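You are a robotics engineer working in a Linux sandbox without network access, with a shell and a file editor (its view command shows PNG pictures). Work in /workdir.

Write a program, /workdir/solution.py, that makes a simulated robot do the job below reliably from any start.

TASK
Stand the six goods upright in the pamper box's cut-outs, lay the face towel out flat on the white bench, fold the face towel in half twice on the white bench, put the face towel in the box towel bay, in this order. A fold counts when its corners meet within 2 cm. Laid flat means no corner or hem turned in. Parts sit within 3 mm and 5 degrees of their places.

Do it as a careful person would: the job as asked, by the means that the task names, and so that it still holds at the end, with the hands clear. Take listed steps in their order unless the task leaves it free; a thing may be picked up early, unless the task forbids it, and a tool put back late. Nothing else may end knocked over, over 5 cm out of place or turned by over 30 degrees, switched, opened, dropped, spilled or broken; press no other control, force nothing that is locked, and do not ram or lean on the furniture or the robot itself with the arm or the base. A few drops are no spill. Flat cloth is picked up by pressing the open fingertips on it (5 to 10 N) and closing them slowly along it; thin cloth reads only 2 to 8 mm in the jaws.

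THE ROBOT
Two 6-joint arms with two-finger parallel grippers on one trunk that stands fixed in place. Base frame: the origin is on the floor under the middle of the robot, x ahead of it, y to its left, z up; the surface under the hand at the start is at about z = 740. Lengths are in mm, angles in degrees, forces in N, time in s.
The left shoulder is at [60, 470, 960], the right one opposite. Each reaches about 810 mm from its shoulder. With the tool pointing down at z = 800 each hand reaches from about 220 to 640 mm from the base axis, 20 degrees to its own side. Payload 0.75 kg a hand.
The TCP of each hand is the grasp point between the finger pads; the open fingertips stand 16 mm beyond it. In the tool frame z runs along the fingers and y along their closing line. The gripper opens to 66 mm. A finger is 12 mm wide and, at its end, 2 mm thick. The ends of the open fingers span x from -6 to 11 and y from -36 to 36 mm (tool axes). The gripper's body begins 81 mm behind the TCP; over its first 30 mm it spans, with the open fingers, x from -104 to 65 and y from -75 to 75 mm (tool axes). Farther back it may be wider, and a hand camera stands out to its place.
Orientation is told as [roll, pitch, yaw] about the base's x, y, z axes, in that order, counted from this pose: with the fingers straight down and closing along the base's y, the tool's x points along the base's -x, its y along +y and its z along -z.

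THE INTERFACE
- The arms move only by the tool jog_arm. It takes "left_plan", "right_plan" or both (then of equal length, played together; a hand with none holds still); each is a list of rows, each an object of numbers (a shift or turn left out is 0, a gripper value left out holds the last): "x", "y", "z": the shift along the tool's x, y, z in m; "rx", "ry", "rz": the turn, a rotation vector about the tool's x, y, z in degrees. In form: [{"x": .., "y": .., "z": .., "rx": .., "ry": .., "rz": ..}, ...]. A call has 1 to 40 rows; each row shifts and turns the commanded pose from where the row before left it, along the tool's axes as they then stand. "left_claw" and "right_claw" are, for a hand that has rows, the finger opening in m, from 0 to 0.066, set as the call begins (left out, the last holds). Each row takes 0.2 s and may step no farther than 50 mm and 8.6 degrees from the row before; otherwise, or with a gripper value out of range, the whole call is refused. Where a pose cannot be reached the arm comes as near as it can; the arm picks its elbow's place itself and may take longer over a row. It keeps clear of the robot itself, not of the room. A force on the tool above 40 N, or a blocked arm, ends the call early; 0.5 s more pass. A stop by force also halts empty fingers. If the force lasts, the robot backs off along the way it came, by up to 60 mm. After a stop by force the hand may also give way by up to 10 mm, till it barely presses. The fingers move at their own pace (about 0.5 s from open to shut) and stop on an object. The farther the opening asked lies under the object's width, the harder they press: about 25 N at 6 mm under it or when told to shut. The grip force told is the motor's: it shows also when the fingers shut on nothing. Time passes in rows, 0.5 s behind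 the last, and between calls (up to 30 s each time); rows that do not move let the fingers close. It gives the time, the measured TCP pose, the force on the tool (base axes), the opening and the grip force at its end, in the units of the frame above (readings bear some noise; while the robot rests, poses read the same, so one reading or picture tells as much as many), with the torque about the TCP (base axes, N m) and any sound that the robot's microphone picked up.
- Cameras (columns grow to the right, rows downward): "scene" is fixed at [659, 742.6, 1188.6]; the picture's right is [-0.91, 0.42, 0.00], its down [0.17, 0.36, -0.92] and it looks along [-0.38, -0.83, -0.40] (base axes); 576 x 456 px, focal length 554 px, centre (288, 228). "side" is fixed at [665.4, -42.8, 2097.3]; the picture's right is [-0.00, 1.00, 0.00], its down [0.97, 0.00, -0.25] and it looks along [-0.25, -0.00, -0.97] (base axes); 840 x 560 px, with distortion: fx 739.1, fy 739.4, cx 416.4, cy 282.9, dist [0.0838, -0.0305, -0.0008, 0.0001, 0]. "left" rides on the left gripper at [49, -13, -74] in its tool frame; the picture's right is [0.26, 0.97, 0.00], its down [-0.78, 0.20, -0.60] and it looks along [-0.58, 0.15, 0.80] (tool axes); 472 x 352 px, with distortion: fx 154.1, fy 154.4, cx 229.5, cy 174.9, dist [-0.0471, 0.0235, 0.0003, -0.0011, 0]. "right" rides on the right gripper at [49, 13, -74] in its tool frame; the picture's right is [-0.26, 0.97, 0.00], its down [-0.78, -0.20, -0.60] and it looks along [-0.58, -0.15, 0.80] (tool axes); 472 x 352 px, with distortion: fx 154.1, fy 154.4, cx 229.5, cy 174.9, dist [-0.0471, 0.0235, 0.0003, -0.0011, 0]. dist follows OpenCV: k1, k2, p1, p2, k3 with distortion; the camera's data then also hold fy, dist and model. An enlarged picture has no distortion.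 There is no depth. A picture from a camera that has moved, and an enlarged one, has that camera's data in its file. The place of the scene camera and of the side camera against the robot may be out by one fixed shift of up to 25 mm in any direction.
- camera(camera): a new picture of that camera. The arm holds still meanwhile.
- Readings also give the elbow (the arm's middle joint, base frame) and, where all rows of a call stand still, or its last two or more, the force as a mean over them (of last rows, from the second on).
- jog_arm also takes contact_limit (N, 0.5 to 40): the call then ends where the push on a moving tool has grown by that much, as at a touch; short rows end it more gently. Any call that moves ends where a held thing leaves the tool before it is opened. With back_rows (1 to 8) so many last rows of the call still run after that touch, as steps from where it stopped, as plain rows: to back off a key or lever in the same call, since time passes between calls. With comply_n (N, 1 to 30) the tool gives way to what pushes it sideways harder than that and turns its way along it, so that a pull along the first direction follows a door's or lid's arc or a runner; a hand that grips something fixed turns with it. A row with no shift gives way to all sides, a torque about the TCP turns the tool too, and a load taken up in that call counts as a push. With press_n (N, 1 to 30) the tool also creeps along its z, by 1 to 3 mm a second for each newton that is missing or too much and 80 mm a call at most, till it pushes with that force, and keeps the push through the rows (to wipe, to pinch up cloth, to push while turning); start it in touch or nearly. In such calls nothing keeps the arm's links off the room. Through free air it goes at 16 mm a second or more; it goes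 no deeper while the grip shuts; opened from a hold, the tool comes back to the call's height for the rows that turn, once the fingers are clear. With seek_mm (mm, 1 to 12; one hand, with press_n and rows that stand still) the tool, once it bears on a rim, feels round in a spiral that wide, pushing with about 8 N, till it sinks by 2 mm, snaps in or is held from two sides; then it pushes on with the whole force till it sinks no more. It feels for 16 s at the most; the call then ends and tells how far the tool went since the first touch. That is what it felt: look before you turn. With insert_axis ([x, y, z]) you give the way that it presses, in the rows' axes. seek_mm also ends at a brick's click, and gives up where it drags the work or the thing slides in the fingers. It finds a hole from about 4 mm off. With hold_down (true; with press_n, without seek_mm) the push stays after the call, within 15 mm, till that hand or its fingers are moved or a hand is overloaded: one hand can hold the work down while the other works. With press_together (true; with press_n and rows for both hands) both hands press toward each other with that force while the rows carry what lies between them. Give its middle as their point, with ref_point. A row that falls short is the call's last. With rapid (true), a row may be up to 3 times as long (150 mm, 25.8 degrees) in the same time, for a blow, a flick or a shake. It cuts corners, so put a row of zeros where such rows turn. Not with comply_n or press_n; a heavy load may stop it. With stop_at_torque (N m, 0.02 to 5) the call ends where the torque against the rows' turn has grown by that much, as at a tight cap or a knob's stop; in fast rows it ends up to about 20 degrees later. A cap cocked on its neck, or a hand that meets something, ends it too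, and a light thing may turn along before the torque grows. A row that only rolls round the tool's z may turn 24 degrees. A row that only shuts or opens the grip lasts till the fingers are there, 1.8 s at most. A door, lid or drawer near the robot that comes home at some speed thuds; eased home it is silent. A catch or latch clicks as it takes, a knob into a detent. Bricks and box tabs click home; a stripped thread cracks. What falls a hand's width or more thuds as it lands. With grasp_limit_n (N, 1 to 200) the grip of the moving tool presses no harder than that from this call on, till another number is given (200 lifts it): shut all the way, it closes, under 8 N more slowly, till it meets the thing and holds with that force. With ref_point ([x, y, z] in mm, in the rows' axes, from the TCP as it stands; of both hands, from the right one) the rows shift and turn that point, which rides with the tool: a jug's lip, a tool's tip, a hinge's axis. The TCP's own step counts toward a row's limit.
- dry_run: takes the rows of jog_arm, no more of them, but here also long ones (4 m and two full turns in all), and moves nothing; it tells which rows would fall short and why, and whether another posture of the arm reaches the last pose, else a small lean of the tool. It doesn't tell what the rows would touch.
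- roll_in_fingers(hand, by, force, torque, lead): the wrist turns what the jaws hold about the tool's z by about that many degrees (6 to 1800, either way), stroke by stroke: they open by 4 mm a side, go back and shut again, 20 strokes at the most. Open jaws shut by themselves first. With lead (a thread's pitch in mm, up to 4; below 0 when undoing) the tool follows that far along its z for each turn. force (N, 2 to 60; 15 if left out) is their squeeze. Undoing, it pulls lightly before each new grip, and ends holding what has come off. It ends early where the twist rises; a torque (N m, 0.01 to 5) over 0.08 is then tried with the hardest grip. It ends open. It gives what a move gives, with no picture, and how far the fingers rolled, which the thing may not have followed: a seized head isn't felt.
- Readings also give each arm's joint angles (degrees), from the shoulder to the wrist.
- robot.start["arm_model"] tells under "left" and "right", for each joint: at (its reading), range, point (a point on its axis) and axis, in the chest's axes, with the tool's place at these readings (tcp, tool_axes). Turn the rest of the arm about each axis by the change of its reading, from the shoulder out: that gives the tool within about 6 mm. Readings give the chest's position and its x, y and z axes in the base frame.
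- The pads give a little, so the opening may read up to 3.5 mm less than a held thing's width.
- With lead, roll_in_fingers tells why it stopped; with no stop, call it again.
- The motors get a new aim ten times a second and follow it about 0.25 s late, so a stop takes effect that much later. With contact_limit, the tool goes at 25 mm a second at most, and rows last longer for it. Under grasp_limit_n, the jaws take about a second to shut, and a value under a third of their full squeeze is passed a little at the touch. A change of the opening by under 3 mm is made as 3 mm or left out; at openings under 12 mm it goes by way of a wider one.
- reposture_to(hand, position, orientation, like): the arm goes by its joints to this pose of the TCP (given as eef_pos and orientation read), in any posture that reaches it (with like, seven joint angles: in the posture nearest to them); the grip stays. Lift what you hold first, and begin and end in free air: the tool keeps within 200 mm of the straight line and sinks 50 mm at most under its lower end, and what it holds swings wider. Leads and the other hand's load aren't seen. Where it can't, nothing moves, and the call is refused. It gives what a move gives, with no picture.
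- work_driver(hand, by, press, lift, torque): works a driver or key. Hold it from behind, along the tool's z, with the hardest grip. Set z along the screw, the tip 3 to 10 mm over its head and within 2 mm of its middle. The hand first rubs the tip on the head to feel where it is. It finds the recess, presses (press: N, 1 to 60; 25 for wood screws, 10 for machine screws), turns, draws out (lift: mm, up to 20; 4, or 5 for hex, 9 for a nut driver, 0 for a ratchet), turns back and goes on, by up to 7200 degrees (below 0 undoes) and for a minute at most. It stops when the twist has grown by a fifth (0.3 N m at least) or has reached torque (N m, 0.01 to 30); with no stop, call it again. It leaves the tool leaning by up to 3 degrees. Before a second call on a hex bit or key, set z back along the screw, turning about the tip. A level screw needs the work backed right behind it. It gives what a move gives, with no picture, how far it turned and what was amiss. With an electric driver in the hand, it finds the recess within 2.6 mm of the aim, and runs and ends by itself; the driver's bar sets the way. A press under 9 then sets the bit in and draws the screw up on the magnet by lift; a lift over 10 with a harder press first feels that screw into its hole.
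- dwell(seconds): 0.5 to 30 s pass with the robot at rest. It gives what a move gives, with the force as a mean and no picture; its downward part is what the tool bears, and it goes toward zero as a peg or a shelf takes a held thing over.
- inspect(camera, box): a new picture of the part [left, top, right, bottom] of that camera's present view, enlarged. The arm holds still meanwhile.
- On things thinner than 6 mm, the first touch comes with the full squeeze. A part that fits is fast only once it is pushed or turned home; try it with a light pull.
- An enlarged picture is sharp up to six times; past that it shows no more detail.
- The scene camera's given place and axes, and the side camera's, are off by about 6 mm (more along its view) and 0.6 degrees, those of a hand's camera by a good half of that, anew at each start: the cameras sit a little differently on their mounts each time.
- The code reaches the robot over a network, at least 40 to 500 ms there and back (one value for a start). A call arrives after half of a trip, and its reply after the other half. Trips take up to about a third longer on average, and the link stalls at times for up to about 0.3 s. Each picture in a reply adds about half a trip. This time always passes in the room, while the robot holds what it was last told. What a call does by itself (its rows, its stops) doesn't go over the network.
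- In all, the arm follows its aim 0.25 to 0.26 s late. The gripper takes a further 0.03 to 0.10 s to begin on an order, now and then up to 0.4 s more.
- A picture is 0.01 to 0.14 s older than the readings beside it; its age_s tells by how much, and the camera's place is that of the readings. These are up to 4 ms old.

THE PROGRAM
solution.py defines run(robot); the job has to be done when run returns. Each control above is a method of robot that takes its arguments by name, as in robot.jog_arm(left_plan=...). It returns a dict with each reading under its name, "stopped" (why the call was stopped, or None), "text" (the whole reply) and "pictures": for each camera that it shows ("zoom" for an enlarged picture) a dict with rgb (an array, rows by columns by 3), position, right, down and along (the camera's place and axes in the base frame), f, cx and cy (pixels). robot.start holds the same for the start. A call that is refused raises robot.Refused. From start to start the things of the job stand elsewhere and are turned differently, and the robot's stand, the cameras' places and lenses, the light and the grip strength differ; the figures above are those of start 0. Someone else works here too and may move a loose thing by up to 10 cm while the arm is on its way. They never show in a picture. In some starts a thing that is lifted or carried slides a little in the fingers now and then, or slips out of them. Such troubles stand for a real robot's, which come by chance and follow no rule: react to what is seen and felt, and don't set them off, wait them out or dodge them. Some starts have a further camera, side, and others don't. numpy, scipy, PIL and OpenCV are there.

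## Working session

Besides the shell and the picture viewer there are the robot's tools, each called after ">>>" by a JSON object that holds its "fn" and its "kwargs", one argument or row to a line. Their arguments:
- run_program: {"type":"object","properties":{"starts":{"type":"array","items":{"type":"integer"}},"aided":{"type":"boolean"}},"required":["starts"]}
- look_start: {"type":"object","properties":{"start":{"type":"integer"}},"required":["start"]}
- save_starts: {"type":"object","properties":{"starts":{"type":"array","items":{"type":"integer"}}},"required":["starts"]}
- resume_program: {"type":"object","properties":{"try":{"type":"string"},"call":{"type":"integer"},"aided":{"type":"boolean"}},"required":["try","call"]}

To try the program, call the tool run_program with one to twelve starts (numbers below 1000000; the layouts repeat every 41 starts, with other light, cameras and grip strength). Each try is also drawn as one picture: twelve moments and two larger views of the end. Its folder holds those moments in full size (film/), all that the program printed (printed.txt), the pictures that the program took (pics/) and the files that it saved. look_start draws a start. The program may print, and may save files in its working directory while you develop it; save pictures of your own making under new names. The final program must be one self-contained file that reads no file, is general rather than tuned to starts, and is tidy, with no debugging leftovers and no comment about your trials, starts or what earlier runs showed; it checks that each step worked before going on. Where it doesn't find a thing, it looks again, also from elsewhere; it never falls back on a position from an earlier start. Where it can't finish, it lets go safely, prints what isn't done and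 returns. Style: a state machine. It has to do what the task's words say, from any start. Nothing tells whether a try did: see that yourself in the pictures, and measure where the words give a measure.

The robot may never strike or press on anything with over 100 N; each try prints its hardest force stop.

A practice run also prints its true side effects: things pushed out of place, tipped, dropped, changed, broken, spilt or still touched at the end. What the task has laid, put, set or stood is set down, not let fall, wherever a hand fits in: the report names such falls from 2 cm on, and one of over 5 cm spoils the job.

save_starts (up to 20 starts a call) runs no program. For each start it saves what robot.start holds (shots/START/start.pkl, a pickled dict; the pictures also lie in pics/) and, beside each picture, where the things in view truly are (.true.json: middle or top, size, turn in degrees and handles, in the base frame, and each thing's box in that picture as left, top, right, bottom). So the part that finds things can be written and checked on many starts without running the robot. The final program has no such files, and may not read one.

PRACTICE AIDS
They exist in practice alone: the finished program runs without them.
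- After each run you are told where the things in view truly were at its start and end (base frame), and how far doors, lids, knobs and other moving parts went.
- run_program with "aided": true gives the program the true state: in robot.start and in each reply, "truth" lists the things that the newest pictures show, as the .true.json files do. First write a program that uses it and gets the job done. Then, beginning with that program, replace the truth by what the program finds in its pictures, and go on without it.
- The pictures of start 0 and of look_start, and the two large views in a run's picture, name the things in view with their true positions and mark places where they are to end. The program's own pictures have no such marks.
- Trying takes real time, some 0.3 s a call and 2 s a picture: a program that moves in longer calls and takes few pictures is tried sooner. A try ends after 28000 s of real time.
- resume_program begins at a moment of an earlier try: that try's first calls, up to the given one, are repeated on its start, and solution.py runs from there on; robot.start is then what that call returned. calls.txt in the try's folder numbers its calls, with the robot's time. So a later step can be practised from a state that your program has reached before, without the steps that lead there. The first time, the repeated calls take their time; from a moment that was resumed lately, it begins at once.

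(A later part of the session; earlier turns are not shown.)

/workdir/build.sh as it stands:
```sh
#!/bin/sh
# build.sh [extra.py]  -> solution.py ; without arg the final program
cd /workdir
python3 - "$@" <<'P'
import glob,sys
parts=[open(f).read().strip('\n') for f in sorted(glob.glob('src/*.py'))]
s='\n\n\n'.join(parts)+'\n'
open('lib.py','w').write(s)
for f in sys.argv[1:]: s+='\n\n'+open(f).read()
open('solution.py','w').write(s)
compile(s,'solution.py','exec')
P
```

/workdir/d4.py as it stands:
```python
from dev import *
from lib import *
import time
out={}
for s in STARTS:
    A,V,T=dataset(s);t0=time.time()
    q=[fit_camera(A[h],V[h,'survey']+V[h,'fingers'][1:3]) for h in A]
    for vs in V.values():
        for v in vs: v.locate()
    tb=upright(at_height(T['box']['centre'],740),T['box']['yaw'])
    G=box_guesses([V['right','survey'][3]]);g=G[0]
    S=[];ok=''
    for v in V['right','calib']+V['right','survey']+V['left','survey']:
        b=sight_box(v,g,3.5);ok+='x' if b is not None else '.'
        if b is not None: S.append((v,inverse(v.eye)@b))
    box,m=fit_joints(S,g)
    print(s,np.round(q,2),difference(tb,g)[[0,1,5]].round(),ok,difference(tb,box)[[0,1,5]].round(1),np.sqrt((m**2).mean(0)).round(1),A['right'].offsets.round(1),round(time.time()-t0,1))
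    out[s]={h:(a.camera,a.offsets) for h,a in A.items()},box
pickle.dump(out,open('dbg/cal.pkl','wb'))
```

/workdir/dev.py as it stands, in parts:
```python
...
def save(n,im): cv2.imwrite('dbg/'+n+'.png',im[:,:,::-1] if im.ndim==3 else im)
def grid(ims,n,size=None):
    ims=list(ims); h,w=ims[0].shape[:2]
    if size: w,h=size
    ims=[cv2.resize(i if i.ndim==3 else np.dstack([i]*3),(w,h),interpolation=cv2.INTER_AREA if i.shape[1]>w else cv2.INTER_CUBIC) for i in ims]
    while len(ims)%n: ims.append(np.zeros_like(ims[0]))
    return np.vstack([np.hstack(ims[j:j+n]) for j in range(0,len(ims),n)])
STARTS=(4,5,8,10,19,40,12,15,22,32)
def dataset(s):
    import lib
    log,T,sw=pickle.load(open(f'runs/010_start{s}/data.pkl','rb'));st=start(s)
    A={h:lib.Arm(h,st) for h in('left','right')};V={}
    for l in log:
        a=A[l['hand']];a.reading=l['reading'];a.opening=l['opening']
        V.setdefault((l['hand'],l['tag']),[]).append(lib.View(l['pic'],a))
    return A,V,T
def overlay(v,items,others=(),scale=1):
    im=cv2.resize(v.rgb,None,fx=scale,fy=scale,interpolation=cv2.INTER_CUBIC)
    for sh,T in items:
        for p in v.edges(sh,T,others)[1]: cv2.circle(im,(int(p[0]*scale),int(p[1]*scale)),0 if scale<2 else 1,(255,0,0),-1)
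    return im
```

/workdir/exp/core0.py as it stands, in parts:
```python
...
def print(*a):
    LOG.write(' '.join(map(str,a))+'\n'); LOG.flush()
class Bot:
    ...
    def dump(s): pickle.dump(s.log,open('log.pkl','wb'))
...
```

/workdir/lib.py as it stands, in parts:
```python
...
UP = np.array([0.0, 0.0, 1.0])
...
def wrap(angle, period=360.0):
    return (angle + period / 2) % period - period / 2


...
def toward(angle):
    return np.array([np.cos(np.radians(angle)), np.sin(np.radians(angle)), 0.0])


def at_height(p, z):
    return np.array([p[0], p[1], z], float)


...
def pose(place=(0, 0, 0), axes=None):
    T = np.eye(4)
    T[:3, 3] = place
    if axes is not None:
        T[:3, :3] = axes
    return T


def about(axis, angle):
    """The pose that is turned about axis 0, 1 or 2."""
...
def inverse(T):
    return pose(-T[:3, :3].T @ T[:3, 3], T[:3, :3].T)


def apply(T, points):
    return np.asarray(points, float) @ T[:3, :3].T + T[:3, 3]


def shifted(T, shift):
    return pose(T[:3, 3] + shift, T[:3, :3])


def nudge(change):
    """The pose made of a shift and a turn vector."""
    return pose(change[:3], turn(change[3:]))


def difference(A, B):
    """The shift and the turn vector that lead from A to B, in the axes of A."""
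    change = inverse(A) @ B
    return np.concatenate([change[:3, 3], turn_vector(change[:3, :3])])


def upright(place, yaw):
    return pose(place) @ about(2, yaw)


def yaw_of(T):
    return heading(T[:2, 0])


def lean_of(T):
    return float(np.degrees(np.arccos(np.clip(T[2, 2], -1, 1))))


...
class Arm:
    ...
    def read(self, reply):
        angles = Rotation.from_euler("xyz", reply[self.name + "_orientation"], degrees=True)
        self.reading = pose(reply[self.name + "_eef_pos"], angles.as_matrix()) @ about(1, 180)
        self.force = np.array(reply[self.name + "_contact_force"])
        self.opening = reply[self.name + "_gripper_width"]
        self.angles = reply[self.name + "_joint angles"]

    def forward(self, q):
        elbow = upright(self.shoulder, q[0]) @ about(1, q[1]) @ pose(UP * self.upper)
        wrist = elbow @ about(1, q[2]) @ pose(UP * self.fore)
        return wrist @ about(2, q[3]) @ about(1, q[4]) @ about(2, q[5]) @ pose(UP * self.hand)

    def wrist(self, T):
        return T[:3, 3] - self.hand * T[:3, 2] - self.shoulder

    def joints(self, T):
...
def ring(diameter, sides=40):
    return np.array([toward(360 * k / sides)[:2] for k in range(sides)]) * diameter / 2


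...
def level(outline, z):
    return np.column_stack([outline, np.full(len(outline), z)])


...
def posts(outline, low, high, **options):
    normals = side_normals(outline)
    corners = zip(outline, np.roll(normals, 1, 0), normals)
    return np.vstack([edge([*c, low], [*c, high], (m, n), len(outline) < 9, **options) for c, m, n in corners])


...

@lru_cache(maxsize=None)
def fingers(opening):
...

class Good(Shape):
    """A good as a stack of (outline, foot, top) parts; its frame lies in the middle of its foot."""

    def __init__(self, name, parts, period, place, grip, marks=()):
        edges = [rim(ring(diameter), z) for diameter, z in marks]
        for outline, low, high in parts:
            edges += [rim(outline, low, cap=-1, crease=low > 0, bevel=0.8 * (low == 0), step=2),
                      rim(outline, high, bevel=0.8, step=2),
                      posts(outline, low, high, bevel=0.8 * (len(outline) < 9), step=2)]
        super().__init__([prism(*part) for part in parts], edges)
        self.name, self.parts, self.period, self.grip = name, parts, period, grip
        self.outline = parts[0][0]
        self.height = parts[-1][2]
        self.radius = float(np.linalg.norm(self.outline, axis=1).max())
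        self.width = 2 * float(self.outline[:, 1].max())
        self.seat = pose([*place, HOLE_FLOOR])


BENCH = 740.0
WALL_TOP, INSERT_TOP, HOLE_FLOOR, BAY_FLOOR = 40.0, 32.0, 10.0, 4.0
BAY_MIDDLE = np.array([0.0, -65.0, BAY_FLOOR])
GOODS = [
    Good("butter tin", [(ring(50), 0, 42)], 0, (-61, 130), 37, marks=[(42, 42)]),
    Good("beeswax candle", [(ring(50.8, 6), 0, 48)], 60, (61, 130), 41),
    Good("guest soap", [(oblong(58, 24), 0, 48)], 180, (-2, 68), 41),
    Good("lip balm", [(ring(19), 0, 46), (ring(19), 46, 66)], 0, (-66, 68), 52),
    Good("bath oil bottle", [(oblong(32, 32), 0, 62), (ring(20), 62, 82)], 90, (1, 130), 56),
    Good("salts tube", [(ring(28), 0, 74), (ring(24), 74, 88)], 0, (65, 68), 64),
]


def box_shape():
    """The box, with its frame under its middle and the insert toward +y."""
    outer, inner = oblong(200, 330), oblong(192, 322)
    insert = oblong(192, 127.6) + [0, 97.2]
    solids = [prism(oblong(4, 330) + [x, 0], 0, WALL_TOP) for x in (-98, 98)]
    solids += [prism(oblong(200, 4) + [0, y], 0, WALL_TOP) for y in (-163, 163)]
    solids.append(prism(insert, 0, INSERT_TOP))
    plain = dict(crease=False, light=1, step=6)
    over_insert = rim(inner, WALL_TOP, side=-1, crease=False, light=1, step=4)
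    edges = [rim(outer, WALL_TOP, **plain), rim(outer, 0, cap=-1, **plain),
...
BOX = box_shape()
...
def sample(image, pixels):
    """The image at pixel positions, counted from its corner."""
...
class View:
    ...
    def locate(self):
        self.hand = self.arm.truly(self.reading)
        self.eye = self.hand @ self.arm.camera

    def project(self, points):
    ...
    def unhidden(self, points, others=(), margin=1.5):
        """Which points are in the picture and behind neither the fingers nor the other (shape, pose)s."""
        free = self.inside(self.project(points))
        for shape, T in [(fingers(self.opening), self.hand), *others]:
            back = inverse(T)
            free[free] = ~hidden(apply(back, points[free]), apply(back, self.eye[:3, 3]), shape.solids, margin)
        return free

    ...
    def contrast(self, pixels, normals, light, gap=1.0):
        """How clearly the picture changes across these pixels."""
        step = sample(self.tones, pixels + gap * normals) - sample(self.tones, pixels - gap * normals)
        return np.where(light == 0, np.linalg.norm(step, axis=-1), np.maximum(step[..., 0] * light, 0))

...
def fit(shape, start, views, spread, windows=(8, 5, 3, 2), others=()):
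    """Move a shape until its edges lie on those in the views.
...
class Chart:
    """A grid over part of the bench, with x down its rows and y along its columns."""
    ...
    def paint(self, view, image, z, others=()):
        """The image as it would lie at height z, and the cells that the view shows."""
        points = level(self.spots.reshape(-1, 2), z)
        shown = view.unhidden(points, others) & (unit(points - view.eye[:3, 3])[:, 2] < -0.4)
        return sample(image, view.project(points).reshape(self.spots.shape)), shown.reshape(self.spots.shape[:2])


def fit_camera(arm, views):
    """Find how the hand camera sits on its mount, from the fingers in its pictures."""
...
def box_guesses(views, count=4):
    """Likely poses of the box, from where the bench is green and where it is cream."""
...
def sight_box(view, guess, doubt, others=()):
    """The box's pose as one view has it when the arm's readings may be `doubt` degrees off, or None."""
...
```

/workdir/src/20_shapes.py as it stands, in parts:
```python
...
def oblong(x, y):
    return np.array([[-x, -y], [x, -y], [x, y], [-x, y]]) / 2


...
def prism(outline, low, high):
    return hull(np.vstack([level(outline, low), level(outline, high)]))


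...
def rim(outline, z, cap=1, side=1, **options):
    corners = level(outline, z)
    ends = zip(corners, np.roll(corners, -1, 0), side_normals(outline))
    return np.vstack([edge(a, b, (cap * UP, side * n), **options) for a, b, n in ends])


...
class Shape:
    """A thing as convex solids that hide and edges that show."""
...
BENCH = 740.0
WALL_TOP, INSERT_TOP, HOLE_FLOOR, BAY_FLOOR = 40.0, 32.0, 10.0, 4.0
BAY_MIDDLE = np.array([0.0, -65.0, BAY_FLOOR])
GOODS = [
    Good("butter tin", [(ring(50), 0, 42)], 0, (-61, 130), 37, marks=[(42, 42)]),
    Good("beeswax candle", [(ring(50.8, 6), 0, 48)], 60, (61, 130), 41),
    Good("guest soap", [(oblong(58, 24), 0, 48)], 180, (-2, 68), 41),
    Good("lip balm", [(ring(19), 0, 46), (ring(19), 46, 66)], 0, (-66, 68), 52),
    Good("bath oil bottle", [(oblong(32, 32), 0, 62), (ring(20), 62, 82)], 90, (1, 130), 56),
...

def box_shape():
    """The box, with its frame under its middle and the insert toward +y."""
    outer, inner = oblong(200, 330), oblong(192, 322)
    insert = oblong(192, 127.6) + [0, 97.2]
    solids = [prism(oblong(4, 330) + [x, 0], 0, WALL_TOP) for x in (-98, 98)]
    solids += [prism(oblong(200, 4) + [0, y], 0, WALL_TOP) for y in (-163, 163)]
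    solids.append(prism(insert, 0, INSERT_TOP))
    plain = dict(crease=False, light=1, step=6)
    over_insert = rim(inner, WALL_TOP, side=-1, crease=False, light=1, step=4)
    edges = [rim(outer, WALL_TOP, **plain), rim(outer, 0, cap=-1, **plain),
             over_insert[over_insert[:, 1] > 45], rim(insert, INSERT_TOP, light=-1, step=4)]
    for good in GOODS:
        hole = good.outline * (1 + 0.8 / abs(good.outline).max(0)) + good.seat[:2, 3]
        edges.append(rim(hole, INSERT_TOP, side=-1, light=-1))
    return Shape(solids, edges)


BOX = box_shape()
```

```bash
cd /workdir && python3 - <<'E'
s=open('src/20_shapes.py').read()
a=s.index('def box_shape');b=s.index('BOX = box_shape()')
s=s[:a]+'''def box_shape():
    """The box, with its frame under its middle and the insert toward +y."""
    outer, inner = oblong(200.3, 330), oblong(191.8, 321.6)
    insert = oblong(191.8, 129.8) + [0, 95.9]
    solids = [prism(oblong(3.5, 330) + [x, 0], 1, WALL_TOP - 1) for x in (-98, 98)]
    solids += [prism(oblong(200, 3.5) + [0, y], 1, WALL_TOP - 1) for y in (-163, 163)]
    solids.append(prism(insert, 0, INSERT_TOP))
    wall = dict(crease=False, light=1, bevel=1.2, step=5)
    inside = rim(inner, WALL_TOP, side=-1, **wall)
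    edges = [rim(outer, WALL_TOP, **wall), rim(outer, 0, cap=-1, **wall), inside[inside[:, 1] > 45],
             rim(insert, BAY_FLOOR, cap=-1, crease=False, light=-1, step=4)[:48],
             rim(insert, INSERT_TOP, crease=False, light=-1, step=4)[:48],
             rim(insert, INSERT_TOP, light=-1, step=4)[48:]]
    for good in GOODS:
        hole = good.outline * (1 + 0.65 / abs(good.outline).max(0)) + good.seat[:2, 3]
        edges.append(rim(hole, INSERT_TOP, side=-1, light=-1))
    return Shape(solids, edges)


'''+s[b:]
s=s.replace('40.0, 32.0, 10.0, 4.0','38.4, 31.0, 9.0, 4.0').replace(', 130)',', 127.1)').replace(', 68)',', 65.1)')
open('src/20_shapes.py','w').write(s)
E
./build.sh; python3 d4.py
```

```text
4 [0.97 1.  ] [ 33. -11.  -1.] xxxxx.xxx...x [-6.8  7.5  0.4] [1.6 2.1 1.  1.  0.9 1.5] [-0.8  0.3 -0.8  4.5 -2.  -0.7] 1.8
5 [0.89 1.  ] [ 16. -23.   3.] xxxxx.xxx.xxx [0.2 3.4 0.4] [1.3 2.6 0.9 1.2 0.9 1. ] [ 0.5 -0.2  0.4 -1.1 -2.   1.9] 1.5
8 [1. 1.] [ -4. -26.  -2.] xxxxx.xxx...x [ 0.2 -0.   0.3] [0.7 2.  1.4 0.5 0.5 2. ] [ 0.6  0.3 -0.3 -1.6 -0.1  1.3] 1.6
10 [1. 1.] [-23. -25.   2.] xxxxxxx.xxx.x [1.4 0.6 0.1] [1.4 1.5 1.9 1.  1.4 1. ] [-0.7 -0.3  0.2  2.9 -0.2 -3.7] 1.7
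19 [0.92 1.  ] [ 17. -20.   3.] xxxxxxxxx.x.x [-8.8 -8.7  1.7] [0.7 1.8 1.6 3.7 0.5 0.9] [ 1.2 -0.1  0.2  1.5 -1.3  0.5] 1.6
40 [0.87 1.  ] [ -9. -19.   4.] xxxxxxxxx...x [ 1.3 -0.3 -0.7] [0.8 1.5 1.  0.8 0.8 0.5] [ 0.6  0.1 -0.  -1.9  0.1 -2.2] 1.8
12 [0.96 1.  ] [-9. -8.  7.] xxxxx.xxx.x.x [9.2 8.4 1.4] [0.6 1.5 0.7 0.5 0.5 0.9] [ 0.7  0.2 -0.4  1.7 -0.6  1. ] 1.5
15 [0.88 0.92] [-7.  1.  8.] xxxxxxx.x...x [ 4.7 -0.1  0.6] [0.8 1.5 0.4 1.1 0.5 0.6] [-0.3 -0.2  0.5  2.4 -1.5  5. ] 1.5
22 [0.97 0.97] [  6. -37.  -3.] xxxxx.x.x.x.x [-2.1 13.2  0.1] [1.  1.7 0.9 0.6 1.  0.8] [ 1.5 -0.3  0.7 -2.7  2.  -1.9] 2.1
32 [1.   0.98] [22. -1.  1.] xxxxx.x.x.x.x [-3.2  1.4  0.2] [1.3 1.3 1.2 1.  1.2 0.6] [ 0.1  0.4 -0.9  0.6 -0.1 -1.4] 1.4
```

```bash
cd /workdir && cat > d7.py <<'E'
from dev import *
from lib import *
import lib
Ds=[]
for s in STARTS:
    A,V,T=dataset(s)
    q=[fit_camera(A[h],V[h,'survey']+V[h,'fingers'][1:3]) for h in A]
    for vs in V.values():
        for v in vs: v.locate()
    g=box_guesses([V['right','survey'][3]])[0];S=[]
    for v in V['right','calib']+V['right','survey']+V['right','surveyz']+[V['right',n][0] for n in('balm','soap','tube','tin','bottle','candle') if ('right',n) in V]:
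        b=sight_box(v,g,3.5)
        if b is not None:
            f=fit(BOX,b,[v],[1e-3]*6,(2,))
            if f[1]>.85 and f[2]>250: S.append((v.reading,inverse(v.eye)@b))
    Ds.append((A['right'],S,g))
pickle.dump(Ds,open('dbg/d7.pkl','wb'))
E
python3 d7.py; cat > d8.py <<'E'
from dev import *
from lib import *
Ds=pickle.load(open('dbg/d7.pkl','rb'))
ins=pose([0,80,31]);sp=np.array([.5,.5,.5,.15,.15,.1]);tip=pose([0,0,16])
def solve(a,S,g,pr):
    def mis(x):
        out=[]
        for rd,seen in S:
            q=a.joints(rd);T=a.forward(q);w=a.wrist(T);el=a.upper*np.sin(np.radians(q[1]));r=np.hypot(*w[:2])
            dq=x[3:9]+[0,x[15]*(r-450)/450,x[16]*(r-el-250)/250,0,x[17]*np.cos(np.radians(q[1]+q[2]+q[4]-90)),0]
            eye=a.forward(q+dq)@tip@nudge(x[9:15])@inverse(tip)@a.camera
            out.append(difference(upright([x[0],x[1],740],x[2])@ins,eye@seen@ins)/sp)
        return np.concatenate([*out,x[3:]/pr])
    r=least_squares(mis,np.r_[g[:2,3],yaw_of(g),np.zeros(15)],loss='soft_l1')
    return r.x,r.fun[:6*len(S)].reshape(-1,6)*sp
e=1e-3
for name,pr in dict(base=[2.5]*6+[e]*9,rot=[2.5]*6+[e]*3+[.4]*3+[e]*3,cam=[2.5]*6+[1.5]*3+[.4]*3+[e]*3,flex=[2.5]*6+[e]*6+[2]*3,both=[2.5]*6+[e]*3+[.4]*3+[2]*3).items():
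    R=[solve(*d,np.array(pr)) for d in Ds];m=np.vstack([r[1] for r in R]);X=np.array([r[0] for r in R])
    print(name,len(m),np.sqrt((m**2).mean(0)).round(2),X[:,9:].mean(0).round(2),X[:,9:].std(0).round(2))
E
python3 d8.py
```

```text
base 102 [0.72 0.97 0.76 0.18 0.18 0.14] [-0.  0.  0. -0. -0. -0. -0.  0. -0.] [0. 0. 0. 0. 0. 0. 0. 0. 0.]
rot 102 [0.63 0.82 0.62 0.16 0.17 0.14] [-0.    0.    0.   -0.12 -0.14 -0.   -0.    0.   -0.  ] [0.   0.   0.   0.15 0.19 0.04 0.   0.   0.  ]
cam 102 [0.61 0.71 0.57 0.16 0.16 0.14] [-0.14  0.71  1.08 -0.08 -0.09 -0.   -0.    0.   -0.  ] [0.27 0.43 0.59 0.16 0.18 0.04 0.   0.   0.  ]
flex 102 [0.66 0.91 0.74 0.19 0.16 0.14] [-0.    0.    0.   -0.   -0.   -0.   -0.17 -0.03 -0.15] [0.   0.   0.   0.   0.   0.   0.28 0.51 0.21]
both 102 [0.57 0.76 0.59 0.16 0.14 0.14] [-0.    0.    0.   -0.11 -0.14 -0.   -0.17  0.03 -0.15] [0.   0.   0.   0.14 0.19 0.04 0.25 0.44 0.24]
```

```bash
cd /workdir && cat >> dev.py <<'E'
def calibrated(s):
    import lib
    A,V,T=dataset(s);cal,box=pickle.load(open('dbg/cal.pkl','rb'))[s]
    for h,a in A.items(): a.camera,a.offsets=cal[h]
    for vs in V.values():
        for v in vs: v.locate()
    up=lambda t:lib.upright(lib.at_height(t['centre'],740),t['yaw'])
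    g=box@lib.inverse(up(T['box']))
    return A,V,{n:g@up(t) for n,t in T.items() if 'centre' in t and 'yaw' in t},box
E
cat >> src/40_find.py <<'E'


def best_of(shape, poses, views, others=()):
    """Of poses that differ only by a shift, the one whose edges show best, and its merit."""
    merit, count = np.zeros(len(poses)), 8
    for view in views:
        points, pixels, normals, light = view.edges(shape, poses[0], others)
        if len(points):
            pick = slice(None, None, len(points) // 80 + 1)
            moved = view.project(apply(poses[0], points[pick]) + (poses[:, None, :3, 3] - poses[0, :3, 3]))
            across = view.contrast(moved, normals[pick], light[pick], 1.5)
            along = view.contrast(moved, normals[pick, ::-1] * [1, -1], 0, 1.5)
            clear = np.maximum(across - along, 0)
            merit += (clear / (clear + 0.08) * view.inside(moved)).sum(1)
            count += moved.shape[1]
    return poses[merit.argmax()], merit.max() / count


def settle(good, guesses, views, reach, others=()):
    """Fit a good that rests on the bench within `reach` of one of the guesses. Gives pose and share met."""
    steps = np.linspace(-reach, reach, 13)
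    shifts = sorted(([x, y, 0] for x in steps for y in steps), key=np.linalg.norm)
    tried = [best_of(good, np.array([shifted(T, s) for s in shifts]), views, others) for T in guesses]
    best = (guesses[0], 0.0, 0)
    for T, _ in sorted(tried, key=lambda entry: -entry[1])[:3]:
        flat = upright(T[:3, 3], 0)
        moved = Moved(good, inverse(flat) @ T)
        found, share, count = fit(moved, flat, views, [5, 5, 0, 0, 0, 6 * bool(good.period or lean_of(T) > 45)],
                                  (5, 3, 2, 2), others)
        best = max(best, (found @ moved.offset, share, count), key=lambda result: result[1])
    return best[0], best[1] * (best[2] > 25)
E
python3 - <<'E'
s=open('/workdir/src/20_shapes.py').read()
s=s.replace('''@lru_cache''','''class Moved(Shape):
    """A shape as told in another frame."""

    def __init__(self, shape, offset):
        self.shape, self.offset = shape, offset

    def seen_from(self, eye):
        points, along, light = self.shape.seen_from(apply(inverse(self.offset), eye))
        return apply(self.offset, points), along @ self.offset[:3, :3].T, light @ self.offset[:3, :3].T


@lru_cache''')
open('/workdir/src/20_shapes.py','w').write(s)
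E
./build.sh; cat > d9.py <<'E'
from dev import *
from lib import *
ims=[]
for s in STARTS:
    A,V,T,box=calibrated(s);o=[]
    for g in GOODS:
        n=g.name.split()[-1]
        if ('right',n+'z') not in V: ims.append(np.zeros((300,300,3),np.uint8));continue
        v=V['right',n+'z'][0];others=[(k,T[k.name.split()[-1]]) for k in GOODS if k is not g and k.name.split()[-1] in T]
        P,sh=settle(g,[T[n]@about(2,a) for a in (np.arange(0,g.period,10) if g.period else [0])],[v],10,others)
        d=difference(T[n],P);o.append(f'{n} {np.hypot(*d[:2]):.1f} {wrap(d[5],g.period or 1e-9):.1f} {sh:.2f}')
        c=v.project(apply(P,[0,0,g.height/2])).astype(int);im=np.pad(overlay(v,[(g,P)],others,2),((400,400),(400,400),(0,0)))
        ims.append(im[2*c[1]+200:2*c[1]+600,2*c[0]+200:2*c[0]+600])
    print(s,' | '.join(o))
save('a',grid(ims[12:36],6,(300,300)))
E
rm -f dbg/a.png;time python3 d9.py
```

```text
4 tin 2.1 0.0 0.70 | candle 3.0 -0.4 0.79 | soap 2.6 -0.9 0.76 | balm 1.5 0.0 0.68 | bottle 2.0 -1.2 0.60 | tube 1.8 0.0 0.60
5 tin 0.2 0.0 0.65 | candle 1.3 -0.8 0.64 | soap 2.1 -0.1 0.75 | balm 1.5 0.0 0.68 | bottle 0.9 -1.0 0.57 | tube 1.8 0.0 0.56
8 tin 0.6 0.0 0.83 | candle 1.8 -0.1 0.60 | soap 0.8 1.0 0.60 | balm 1.1 0.0 0.73 | bottle 0.3 -0.8 0.50 | tube 1.4 0.0 0.56
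10 tin 1.2 0.0 0.77 | candle 1.6 -0.4 0.72 | soap 0.6 -0.7 0.57 | balm 0.5 0.0 0.73 | bottle 1.9 -1.0 0.63 | tube 1.6 0.0 0.56
19 tin 0.6 0.0 0.79 | candle 0.6 -0.5 0.76 | soap 0.8 -0.6 0.62 | balm 0.9 0.0 0.65 | bottle 1.2 -3.1 0.61 | tube 0.6 0.0 0.59
40 tin 2.5 0.0 0.64 | candle 1.6 -0.6 0.58 | soap 4.7 -0.4 0.57 | balm 3.7 0.0 0.67 | bottle 3.5 0.2 0.64 | tube 3.3 0.0 0.49
12 tin 1.7 0.0 0.86 | candle 1.7 -0.7 0.79 | soap 1.6 -0.8 0.59 | balm 0.8 0.0 0.72 | bottle 1.5 -0.3 0.73 | tube 1.6 0.0 0.64
15 tin 1.3 0.0 0.79 | candle 2.2 -0.3 0.68 | soap 1.0 -0.3 0.57 | balm 1.3 0.0 0.73 | bottle 0.3 -0.9 0.57 | tube 1.1 0.0 0.54
22 tin 0.9 0.0 0.68 | candle 3.8 -0.0 0.75 | soap 1.2 0.6 0.82 | balm 1.9 0.0 0.72 | bottle 4.0 1.2 0.61 | tube 1.0 0.0 0.64
32 tin 0.6 0.0 0.68 | candle 1.0 -0.3 0.91 | soap 0.2 -0.6 0.69 | balm 0.6 0.0 0.72 | bottle 2.0 0.2 0.54 | tube 1.2 0.0 0.59
real	0m8.077s
user	0m7.736s
sys	0m0.576s
```

View /workdir/dbg/a.png

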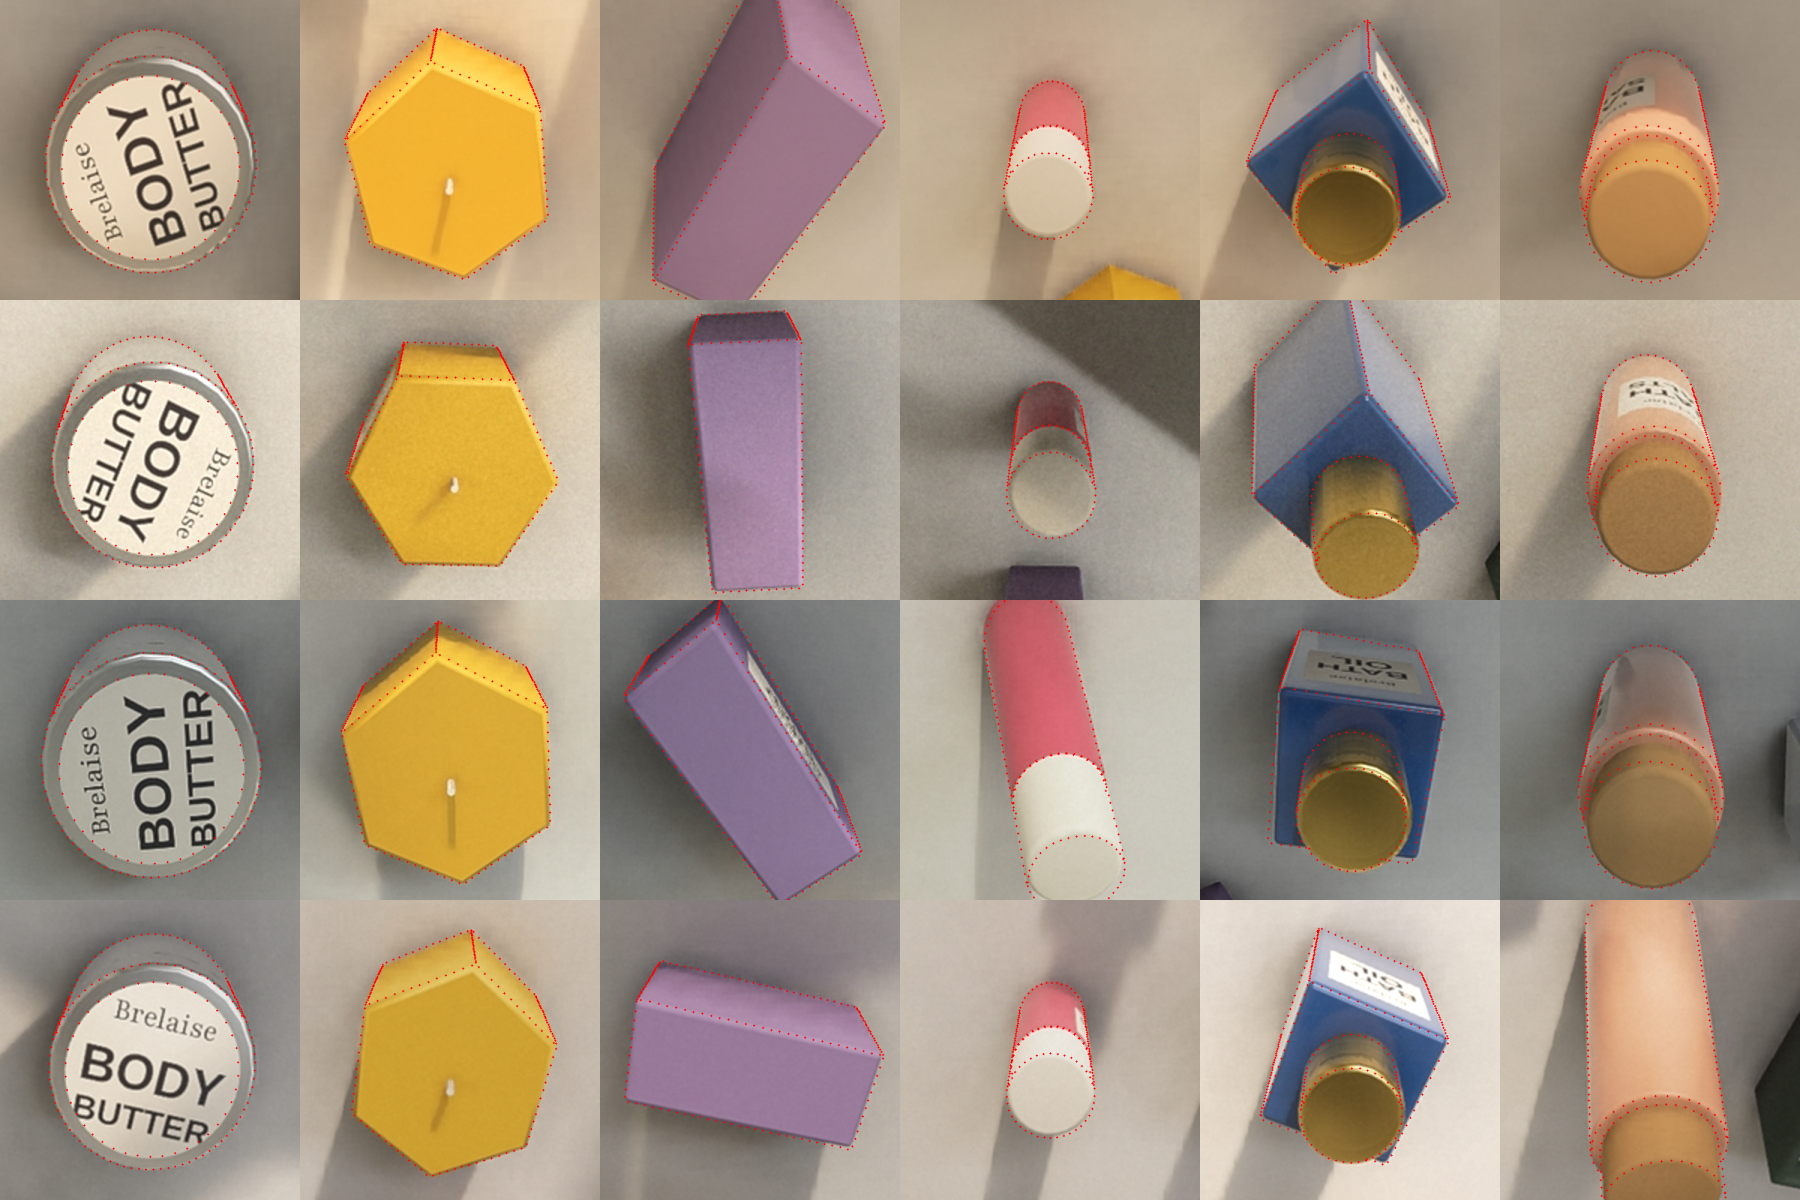

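```bash
cd /workdir && sed -i 's/bevel=0.8 \* (low == 0)/bevel=BEVEL * (low == 0)/; s/bevel=0.8, step=2/bevel=BEVEL, step=2/; s/bevel=0.8 \* (len/bevel=BEVEL * (len/; s/^BENCH = 740.0/BENCH = 740.0\nBEVEL = 0.8/' src/20_shapes.py && ./build.sh && cat > d10.py <<'E'
from dev import *
from lib import *
import lib
DS=[calibrated(s) for s in STARTS]
mk=dict(tin=(lambda q:Good('',[(ring(50),0,42)],0,(0,0),0,marks=[(q[1],42)]),[.8,42]),
 candle=(lambda q:Good('',[(ring(50.8,6),0,q[1])],60,(0,0),0),[.8,48]),
 soap=(lambda q:Good('',[(oblong(58,24),0,48)],180,(0,0),0),[.8]),
 balm=(lambda q:Good('',[(ring(19),0,q[1]),(ring(q[2]),q[1],66)],0,(0,0),0),[.8,46,19]),
 bottle=(lambda q:Good('',[(oblong(32,32),0,q[1]),(ring(q[2]),q[1],82)],90,(0,0),0),[.8,62,20]),
 tube=(lambda q:Good('',[(ring(28),0,q[1]),(ring(q[2]),q[1],88)],0,(0,0),0),[.8,74,23]))
for g in GOODS:
    n=g.name.split()[-1];f,q=mk[n];q=np.array(q,float);D=[]
    for A,V,T,box in DS:
        if ('right',n+'z') in V:
            v=V['right',n+'z'][0];D.append((v,settle(g,[T[n]],[v],6)[0]))
    def score(q):
        lib.BEVEL=q[0];sh=f(q);R=[fit(sh,P,[v],[3,3,1,.2,.2,3*bool(g.period)],(4,3,2)) for v,P in D]
        return np.mean([r[1] for r in R]),np.mean([r[0][2,3]-740 for r in R])
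    b=score(q)
    for st in (1,.5,.5,.25):
        for k in range(len(q)):
            for sg in(1,-1):
                t=q.copy();t[k]+=sg*st;c=score(t)
                if c[0]>b[0]: b,q=c,t
    print(n,q,np.round(b,2))
lib.BEVEL=.8
# colours
for g in GOODS:
    n=g.name.split()[-1];C=[]
    for A,V,T,box in DS:
        for v in V['right','survey']:
            if n not in T: continue
            P=apply(T[n],[[0,0,z] for z in np.linspace(8,g.parts[0][2]-2,8)]+[[x,y,g.parts[0][2]] for x in(-.55*g.radius,.55*g.radius) for y in (-.3*g.width,.3*g.width)])
            ok=v.unhidden(P,[(k,T[k.name.split()[-1]]) for k in GOODS if k is not g and k.name.split()[-1] in T]+[(BOX,box)],5)
            C.append(sample(v.colours,v.project(P))[ok])
    print(n,np.percentile(np.vstack(C),[5,25,50,75,95],axis=0).T.round(2).tolist())
C=[]
for A,V,T,box in DS:
    for v in V['right','survey']:
        P=level(np.random.uniform((320,-600),(800,-100),(300,2)),740);ok=v.unhidden(P,[(k,T[k.name.split()[-1]]) for k in GOODS if k.name.split()[-1] in T]+[(Shape([prism(oblong(200,330),0,40)],[BOX.edges]),box)],12)
        C.append(sample(v.colours,v.project(P))[ok])
print('bench',np.percentile(np.vstack(C),[.3,5,50,95,99.7],axis=0).T.round(2).tolist())
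E
time python3 d10.py | sed 's/\([0-9]\.[0-9][0-9]\)[0-9]*/\1/g'
```

```text
tin [ 2.8 42. ] [0.85 1.24]
candle [ 1.55 47.5 ] [0.82 0.76]
soap [1.05] [ 0.83 -0.76]
balm [ 1.05 48.25 18.75] [ 0.83 -0.2 ]
bottle [ 1.3  61.75 21.  ] [ 0.75 -0.06]
tube [ 0.55 75.5  23.  ] [ 0.84 -0.39]
tin [[-0.29, -0.14, -0.05, 0.04, 0.13], [-0.01, -0.0, 0.0, 0.01, 0.02], [-0.03, -0.02, -0.01, 0.0, 0.02]]
candle [[-0.1, 0.04, 0.08, 0.15, 0.27], [0.14, 0.17, 0.2, 0.22, 0.24], [-1.07, -0.98, -0.91, -0.78, -0.45]]
soap [[-0.37, -0.21, -0.13, -0.09, 0.02], [0.1, 0.13, 0.14, 0.16, 0.18], [0.16, 0.26, 0.27, 0.29, 0.3]]
balm [[-0.36, -0.08, 0.06, 0.15, 0.3], [-0.01, 0.01, 0.11, 0.47, 0.67], [-0.03, -0.0, 0.02, 0.08, 0.15]]
bottle [[-0.88, -0.71, -0.52, -0.34, -0.01], [-0.26, -0.2, -0.11, 0.06, 0.17], [-0.53, -0.12, 0.23, 0.35, 0.4]]
tube [[-0.26, -0.12, -0.02, 0.08, 0.19], [0.12, 0.2, 0.23, 0.26, 0.28], [-0.35, -0.3, -0.19, -0.14, -0.08]]
bench [[-0.36, -0.14, 0.01, 0.17, 0.28], [-0.02, -0.01, 0.0, 0.02, 0.03], [-0.05, -0.02, -0.0, 0.02, 0.04]]
real	0m14.306s
user	0m12.802s
sys	0m1.688s
```

```bash
cd /workdir && python3 - <<'E'
s=open('src/20_shapes.py').read()
a=s.index('class Good(Shape)');b=s.index('def box_shape')
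s=s[:a]+'''class Good(Shape):
    """A good as a stack of (outline, foot, top) parts; its frame lies in the middle of its foot.

    `period` is the turn after which it looks the same (0 if round), `grip` the height at which it
    is held and `tint` the span of its redness and blueness with the height of that colour.
    """

    def __init__(self, name, parts, bevel, period, place, grip, tint, marks=()):
        edges = [rim(ring(diameter), z) for diameter, z in marks]
        for outline, low, high in parts:
            edges += [rim(outline, low, cap=-1, crease=low > 0, bevel=bevel * (low == 0), step=2),
                      rim(outline, high, bevel=bevel, step=2),
                      posts(outline, low, high, bevel=bevel * (len(outline) < 9), step=2)]
        super().__init__([prism(*part) for part in parts], edges)
        self.name, self.period, self.grip, self.tint = name, period, grip, tint
        self.outline = parts[0][0]
        self.height = parts[-1][2]
        self.radius = float(np.linalg.norm(self.outline, axis=1).max())
        self.seat = pose([*place, HOLE_FLOOR])

    def width(self, facing):
        return float(np.ptp(self.outline @ toward(facing + 90)[:2]))

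    def alike(self, T):
        return [T @ about(2, angle) for angle in range(0, 360, self.period or 15)]


BENCH = 740.0
WALL_TOP, INSERT_TOP, HOLE_FLOOR, BAY_FLOOR = 38.4, 31.0, 9.0, 4.0
BAY_MIDDLE = np.array([0.0, -65.0, BAY_FLOOR])
GOODS = [
    Good("butter tin", [(ring(50), 0, 42)], 2.3, 0, (-61, 127.1), 35, None, marks=[(42, 42)]),
    Good("beeswax candle", [(ring(50.8, 6), 0, 48)], 1.5, 60, (61, 127.1), 38, (0.08, 0.4, -3, -0.65, 42)),
    Good("guest soap", [(oblong(58, 24), 0, 48)], 1.1, 180, (-2, 65.1), 37, (0.06, 0.28, 0.14, 0.5, 36)),
    Good("lip balm", [(ring(19), 0, 48), (ring(19), 48, 66)], 1.0, 0, (-66, 65.1), 50, (0.34, 2, -0.12, 0.4, 24)),
    Good("bath oil bottle", [(oblong(32, 32), 0, 62), (ring(21), 62, 82)], 1.3, 90, (1, 127.1), 52,
         (-1, -0.05, 0.15, 1, 50)),
    Good("salts tube", [(ring(28), 0, 76), (ring(23), 76, 88)], 1.0, 0, (65, 65.1), 62, (0.14, 0.36, -0.42, -0.07, 60)),
]


'''+s[b:]
open('src/20_shapes.py','w').write(s)
E
cat >> src/40_find.py <<'E'


def good_mask(good, view):
    """Where the picture has the good's colour or, on the tin, the print of its lid."""
    bright, red, blue = cv2.split(view.colours)
    if good.tint:
        return np.float32((red > good.tint[0]) & (red < good.tint[1]) & (blue > good.tint[2]) & (blue < good.tint[3]))
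    size = 2 * int(view.focal[0] / 55) + 1
    paper = cv2.morphologyEx(bright, cv2.MORPH_CLOSE, np.ones((size, size)))
    return np.float32((paper - bright > 0.15) & (paper > -0.45) & (abs(red) < 0.09) & (abs(blue) < 0.09))


def lying_poses(good, middle):
    """The ways in which a good may lie on its side with its middle over a point."""
    sides = (90, 0) if good.period == 180 else (90,)
    for side in sides:
        centre = at_height(middle, BENCH + good.width(side - 90) / 2)
        for yaw in range(0, 360, 12):
            yield upright(centre, yaw) @ about(1, 90) @ about(2, -side) @ pose([0, 0, -good.height / 2])


def find_good(good, views, box, others):
    """The pose of a good anywhere on the bench outside the box, or None."""
    chart = Chart((140, -760), (950, 760), 4)
    height = good.tint[4] if good.tint else good.height
    votes, seen = np.zeros((2, *chart.spots.shape[:2]), np.float32)
    for view in views:
        mask, shown = chart.paint(view, good_mask(good, view), BENCH + height)
        votes += mask * shown
        seen += shown
    local = apply(inverse(box), level(chart.spots.reshape(-1, 2), 0)).reshape(*seen.shape, 3)
    votes *= (abs(local[..., 0]) > 104) | (abs(local[..., 1]) > 169)
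    votes = cv2.GaussianBlur(votes / np.maximum(seen, 1), (0, 0), good.radius / 8)
    best = (None, 0.45)
    for _ in range(3):
        peak = np.unravel_index(votes.argmax(), votes.shape)
        if votes[peak] < 0.1 or best[1] > 0.7:
            break
        middle = at_height(chart.spots[peak], BENCH)
        votes[np.linalg.norm(chart.spots - middle[:2], axis=-1) < 35] = 0
        showing = [view for view in views if view.unhidden(middle[None] + UP * height, margin=4)[0]]
        showing = sorted(showing, key=lambda view: np.linalg.norm(view.eye[:3, 3] - middle) / view.focal[0])[:3]
        standing = [upright(middle, yaw) for yaw in range(0, good.period or 1, 10)]
        for guesses, handicap in ((standing, 0), (list(lying_poses(good, middle)), 0.08)):
            if best[1] < 0.7:
                T, share = settle(good, guesses, showing, 18, others)
                best = max(best, (T, share - handicap), key=lambda result: result[1])
    return best[0]
E
./build.sh; cat > d11.py <<'E'
from dev import *
from lib import *
import lib,time
o_settle=lib.settle
def st(*a,**k):
    r=o_settle(*a,**k);L.append(round(r[1],2));return r
lib.settle=st
for s in STARTS:
    A,V,T,box=calibrated(s);o=[];t0=time.time()
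    for g in GOODS:
        n=g.name.split()[-1];L=[]
        P=find_good(g,V['right','survey'],box,[(BOX,box)])
        if P is None or n not in T: o.append(f'{n} NONE {L}');continue
        d=difference(T[n],P);o.append(f'{n} {np.hypot(*d[:2]):.0f} {wrap(d[5],g.period or 1e-9):.0f} {"LY" if lean_of(P)>9 else ""}{L}')
    print(s,' | '.join(o),round(time.time()-t0,1))
E
python3 d11.py
```

```text
4 tin NONE [0.4, 0.4] | candle 2 1 [0.67, 0.39, 0.68, 0.31, 0.22, 0.28] | soap 3 -1 [0.97] | balm 1 -0 [0.89] | bottle 1 1 [0.66, 0.38] | tube 0 -0 [0.73] 2.3
5 tin NONE [0.41, 0.43] | candle 3 -0 [0.63, 0.27, 0.32, 0.22, 0.26, 0.36] | soap 4 2 [0.83] | balm 3 0 [0.76] | bottle 2 -3 [0.72] | tube 1 0 [0.7, 0.36, 0.52, 0.5] 2.4
8 tin 2 -0 [0.0, 0.28, 0.45, 0.39, 0.13, 0.18] | candle 3 -1 [0.77] | soap 2 1 [0.95] | balm 3 -0 [0.79] | bottle 1 -6 [0.71] | tube 3 -0 [0.62, 0.26, 0.4, 0.29] 2.1
10 tin NONE [0.13, 0.23, 0.0, 0.29, 0.0, 0.22] | candle 2 -1 [0.66, 0.28, 0.65, 0.3, 0.24, 0.24] | soap 1 2 [0.83] | balm NONE [] | bottle 2 -1 [0.74] | tube 3 -0 [0.76] 2.3
19 tin 3 0 [0.67, 0.52] | candle 2 -1 [0.8] | soap 2 0 [0.93] | balm 2 0 [0.71] | bottle 1 -4 [0.61, 0.45] | tube 1 0 [0.84] 1.1
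40 tin NONE [0.44, 0.42] | candle 1 -0 [0.8] | soap 3 -0 [0.82] | balm 3 -0 [0.66, 0.41] | bottle 2 -2 [0.72] | tube 0 -0 [0.86] 1.4
12 tin 3 0 [0.46, 0.48] | candle 2 -5 [0.84] | soap 3 -1 [0.99] | balm 1 0 [0.67, 0.41] | bottle 2 2 [0.81] | tube 3 0 [0.66, 0.32, 0.67, 0.25] 2.0
15 tin NONE [0.32, 0.39, 0.19, 0.2] | candle 4 -1 [0.85] | soap 1 1 [0.88] | balm 3 0 [0.88] | bottle 2 -0 [0.85] | tube 3 0 [0.87] 1.3
22 tin 2 -0 [0.49, 0.5] | candle 2 0 [0.77] | soap 1 0 [0.91] | balm 1 -0 [0.82] | bottle 1 1 [0.77] | tube 2 -0 [0.59, 0.41] 1.5
32 tin 2 0 [0.56, 0.59] | candle 0 1 [0.74] | soap 1 -1 [0.93] | balm 2 0 [0.78] | bottle 1 2 [0.69, 0.42, 0.35, 0.27] | tube 0 0 [0.86] 2.0
```

```bash
cd /workdir && cat > d12.py <<'E'
from dev import *
from lib import *
ims=[]
for s in STARTS:
    A,V,T,box=calibrated(s);g=GOODS[0]
    chart = Chart((140, -760), (950, 100), 3)
    votes, seen = np.zeros((2, *chart.spots.shape[:2]), np.float32)
    for view in V['right','survey']:
        mask, shown = chart.paint(view, good_mask(g, view), BENCH + 42)
        votes += mask * shown; seen += shown
    im=np.dstack([votes/np.maximum(seen,1)*255]*2+[seen*30]).astype(np.uint8).copy()
    c=((T['tin'][:2,3]-chart.low)/3).astype(int);cv2.circle(im,(int(c[1]),int(c[0])),10,(255,0,0));ims.append(im)
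save('a',grid(ims,5))
E
rm -f dbg/a.png; python3 d12.py
```

```text
(no output)
```

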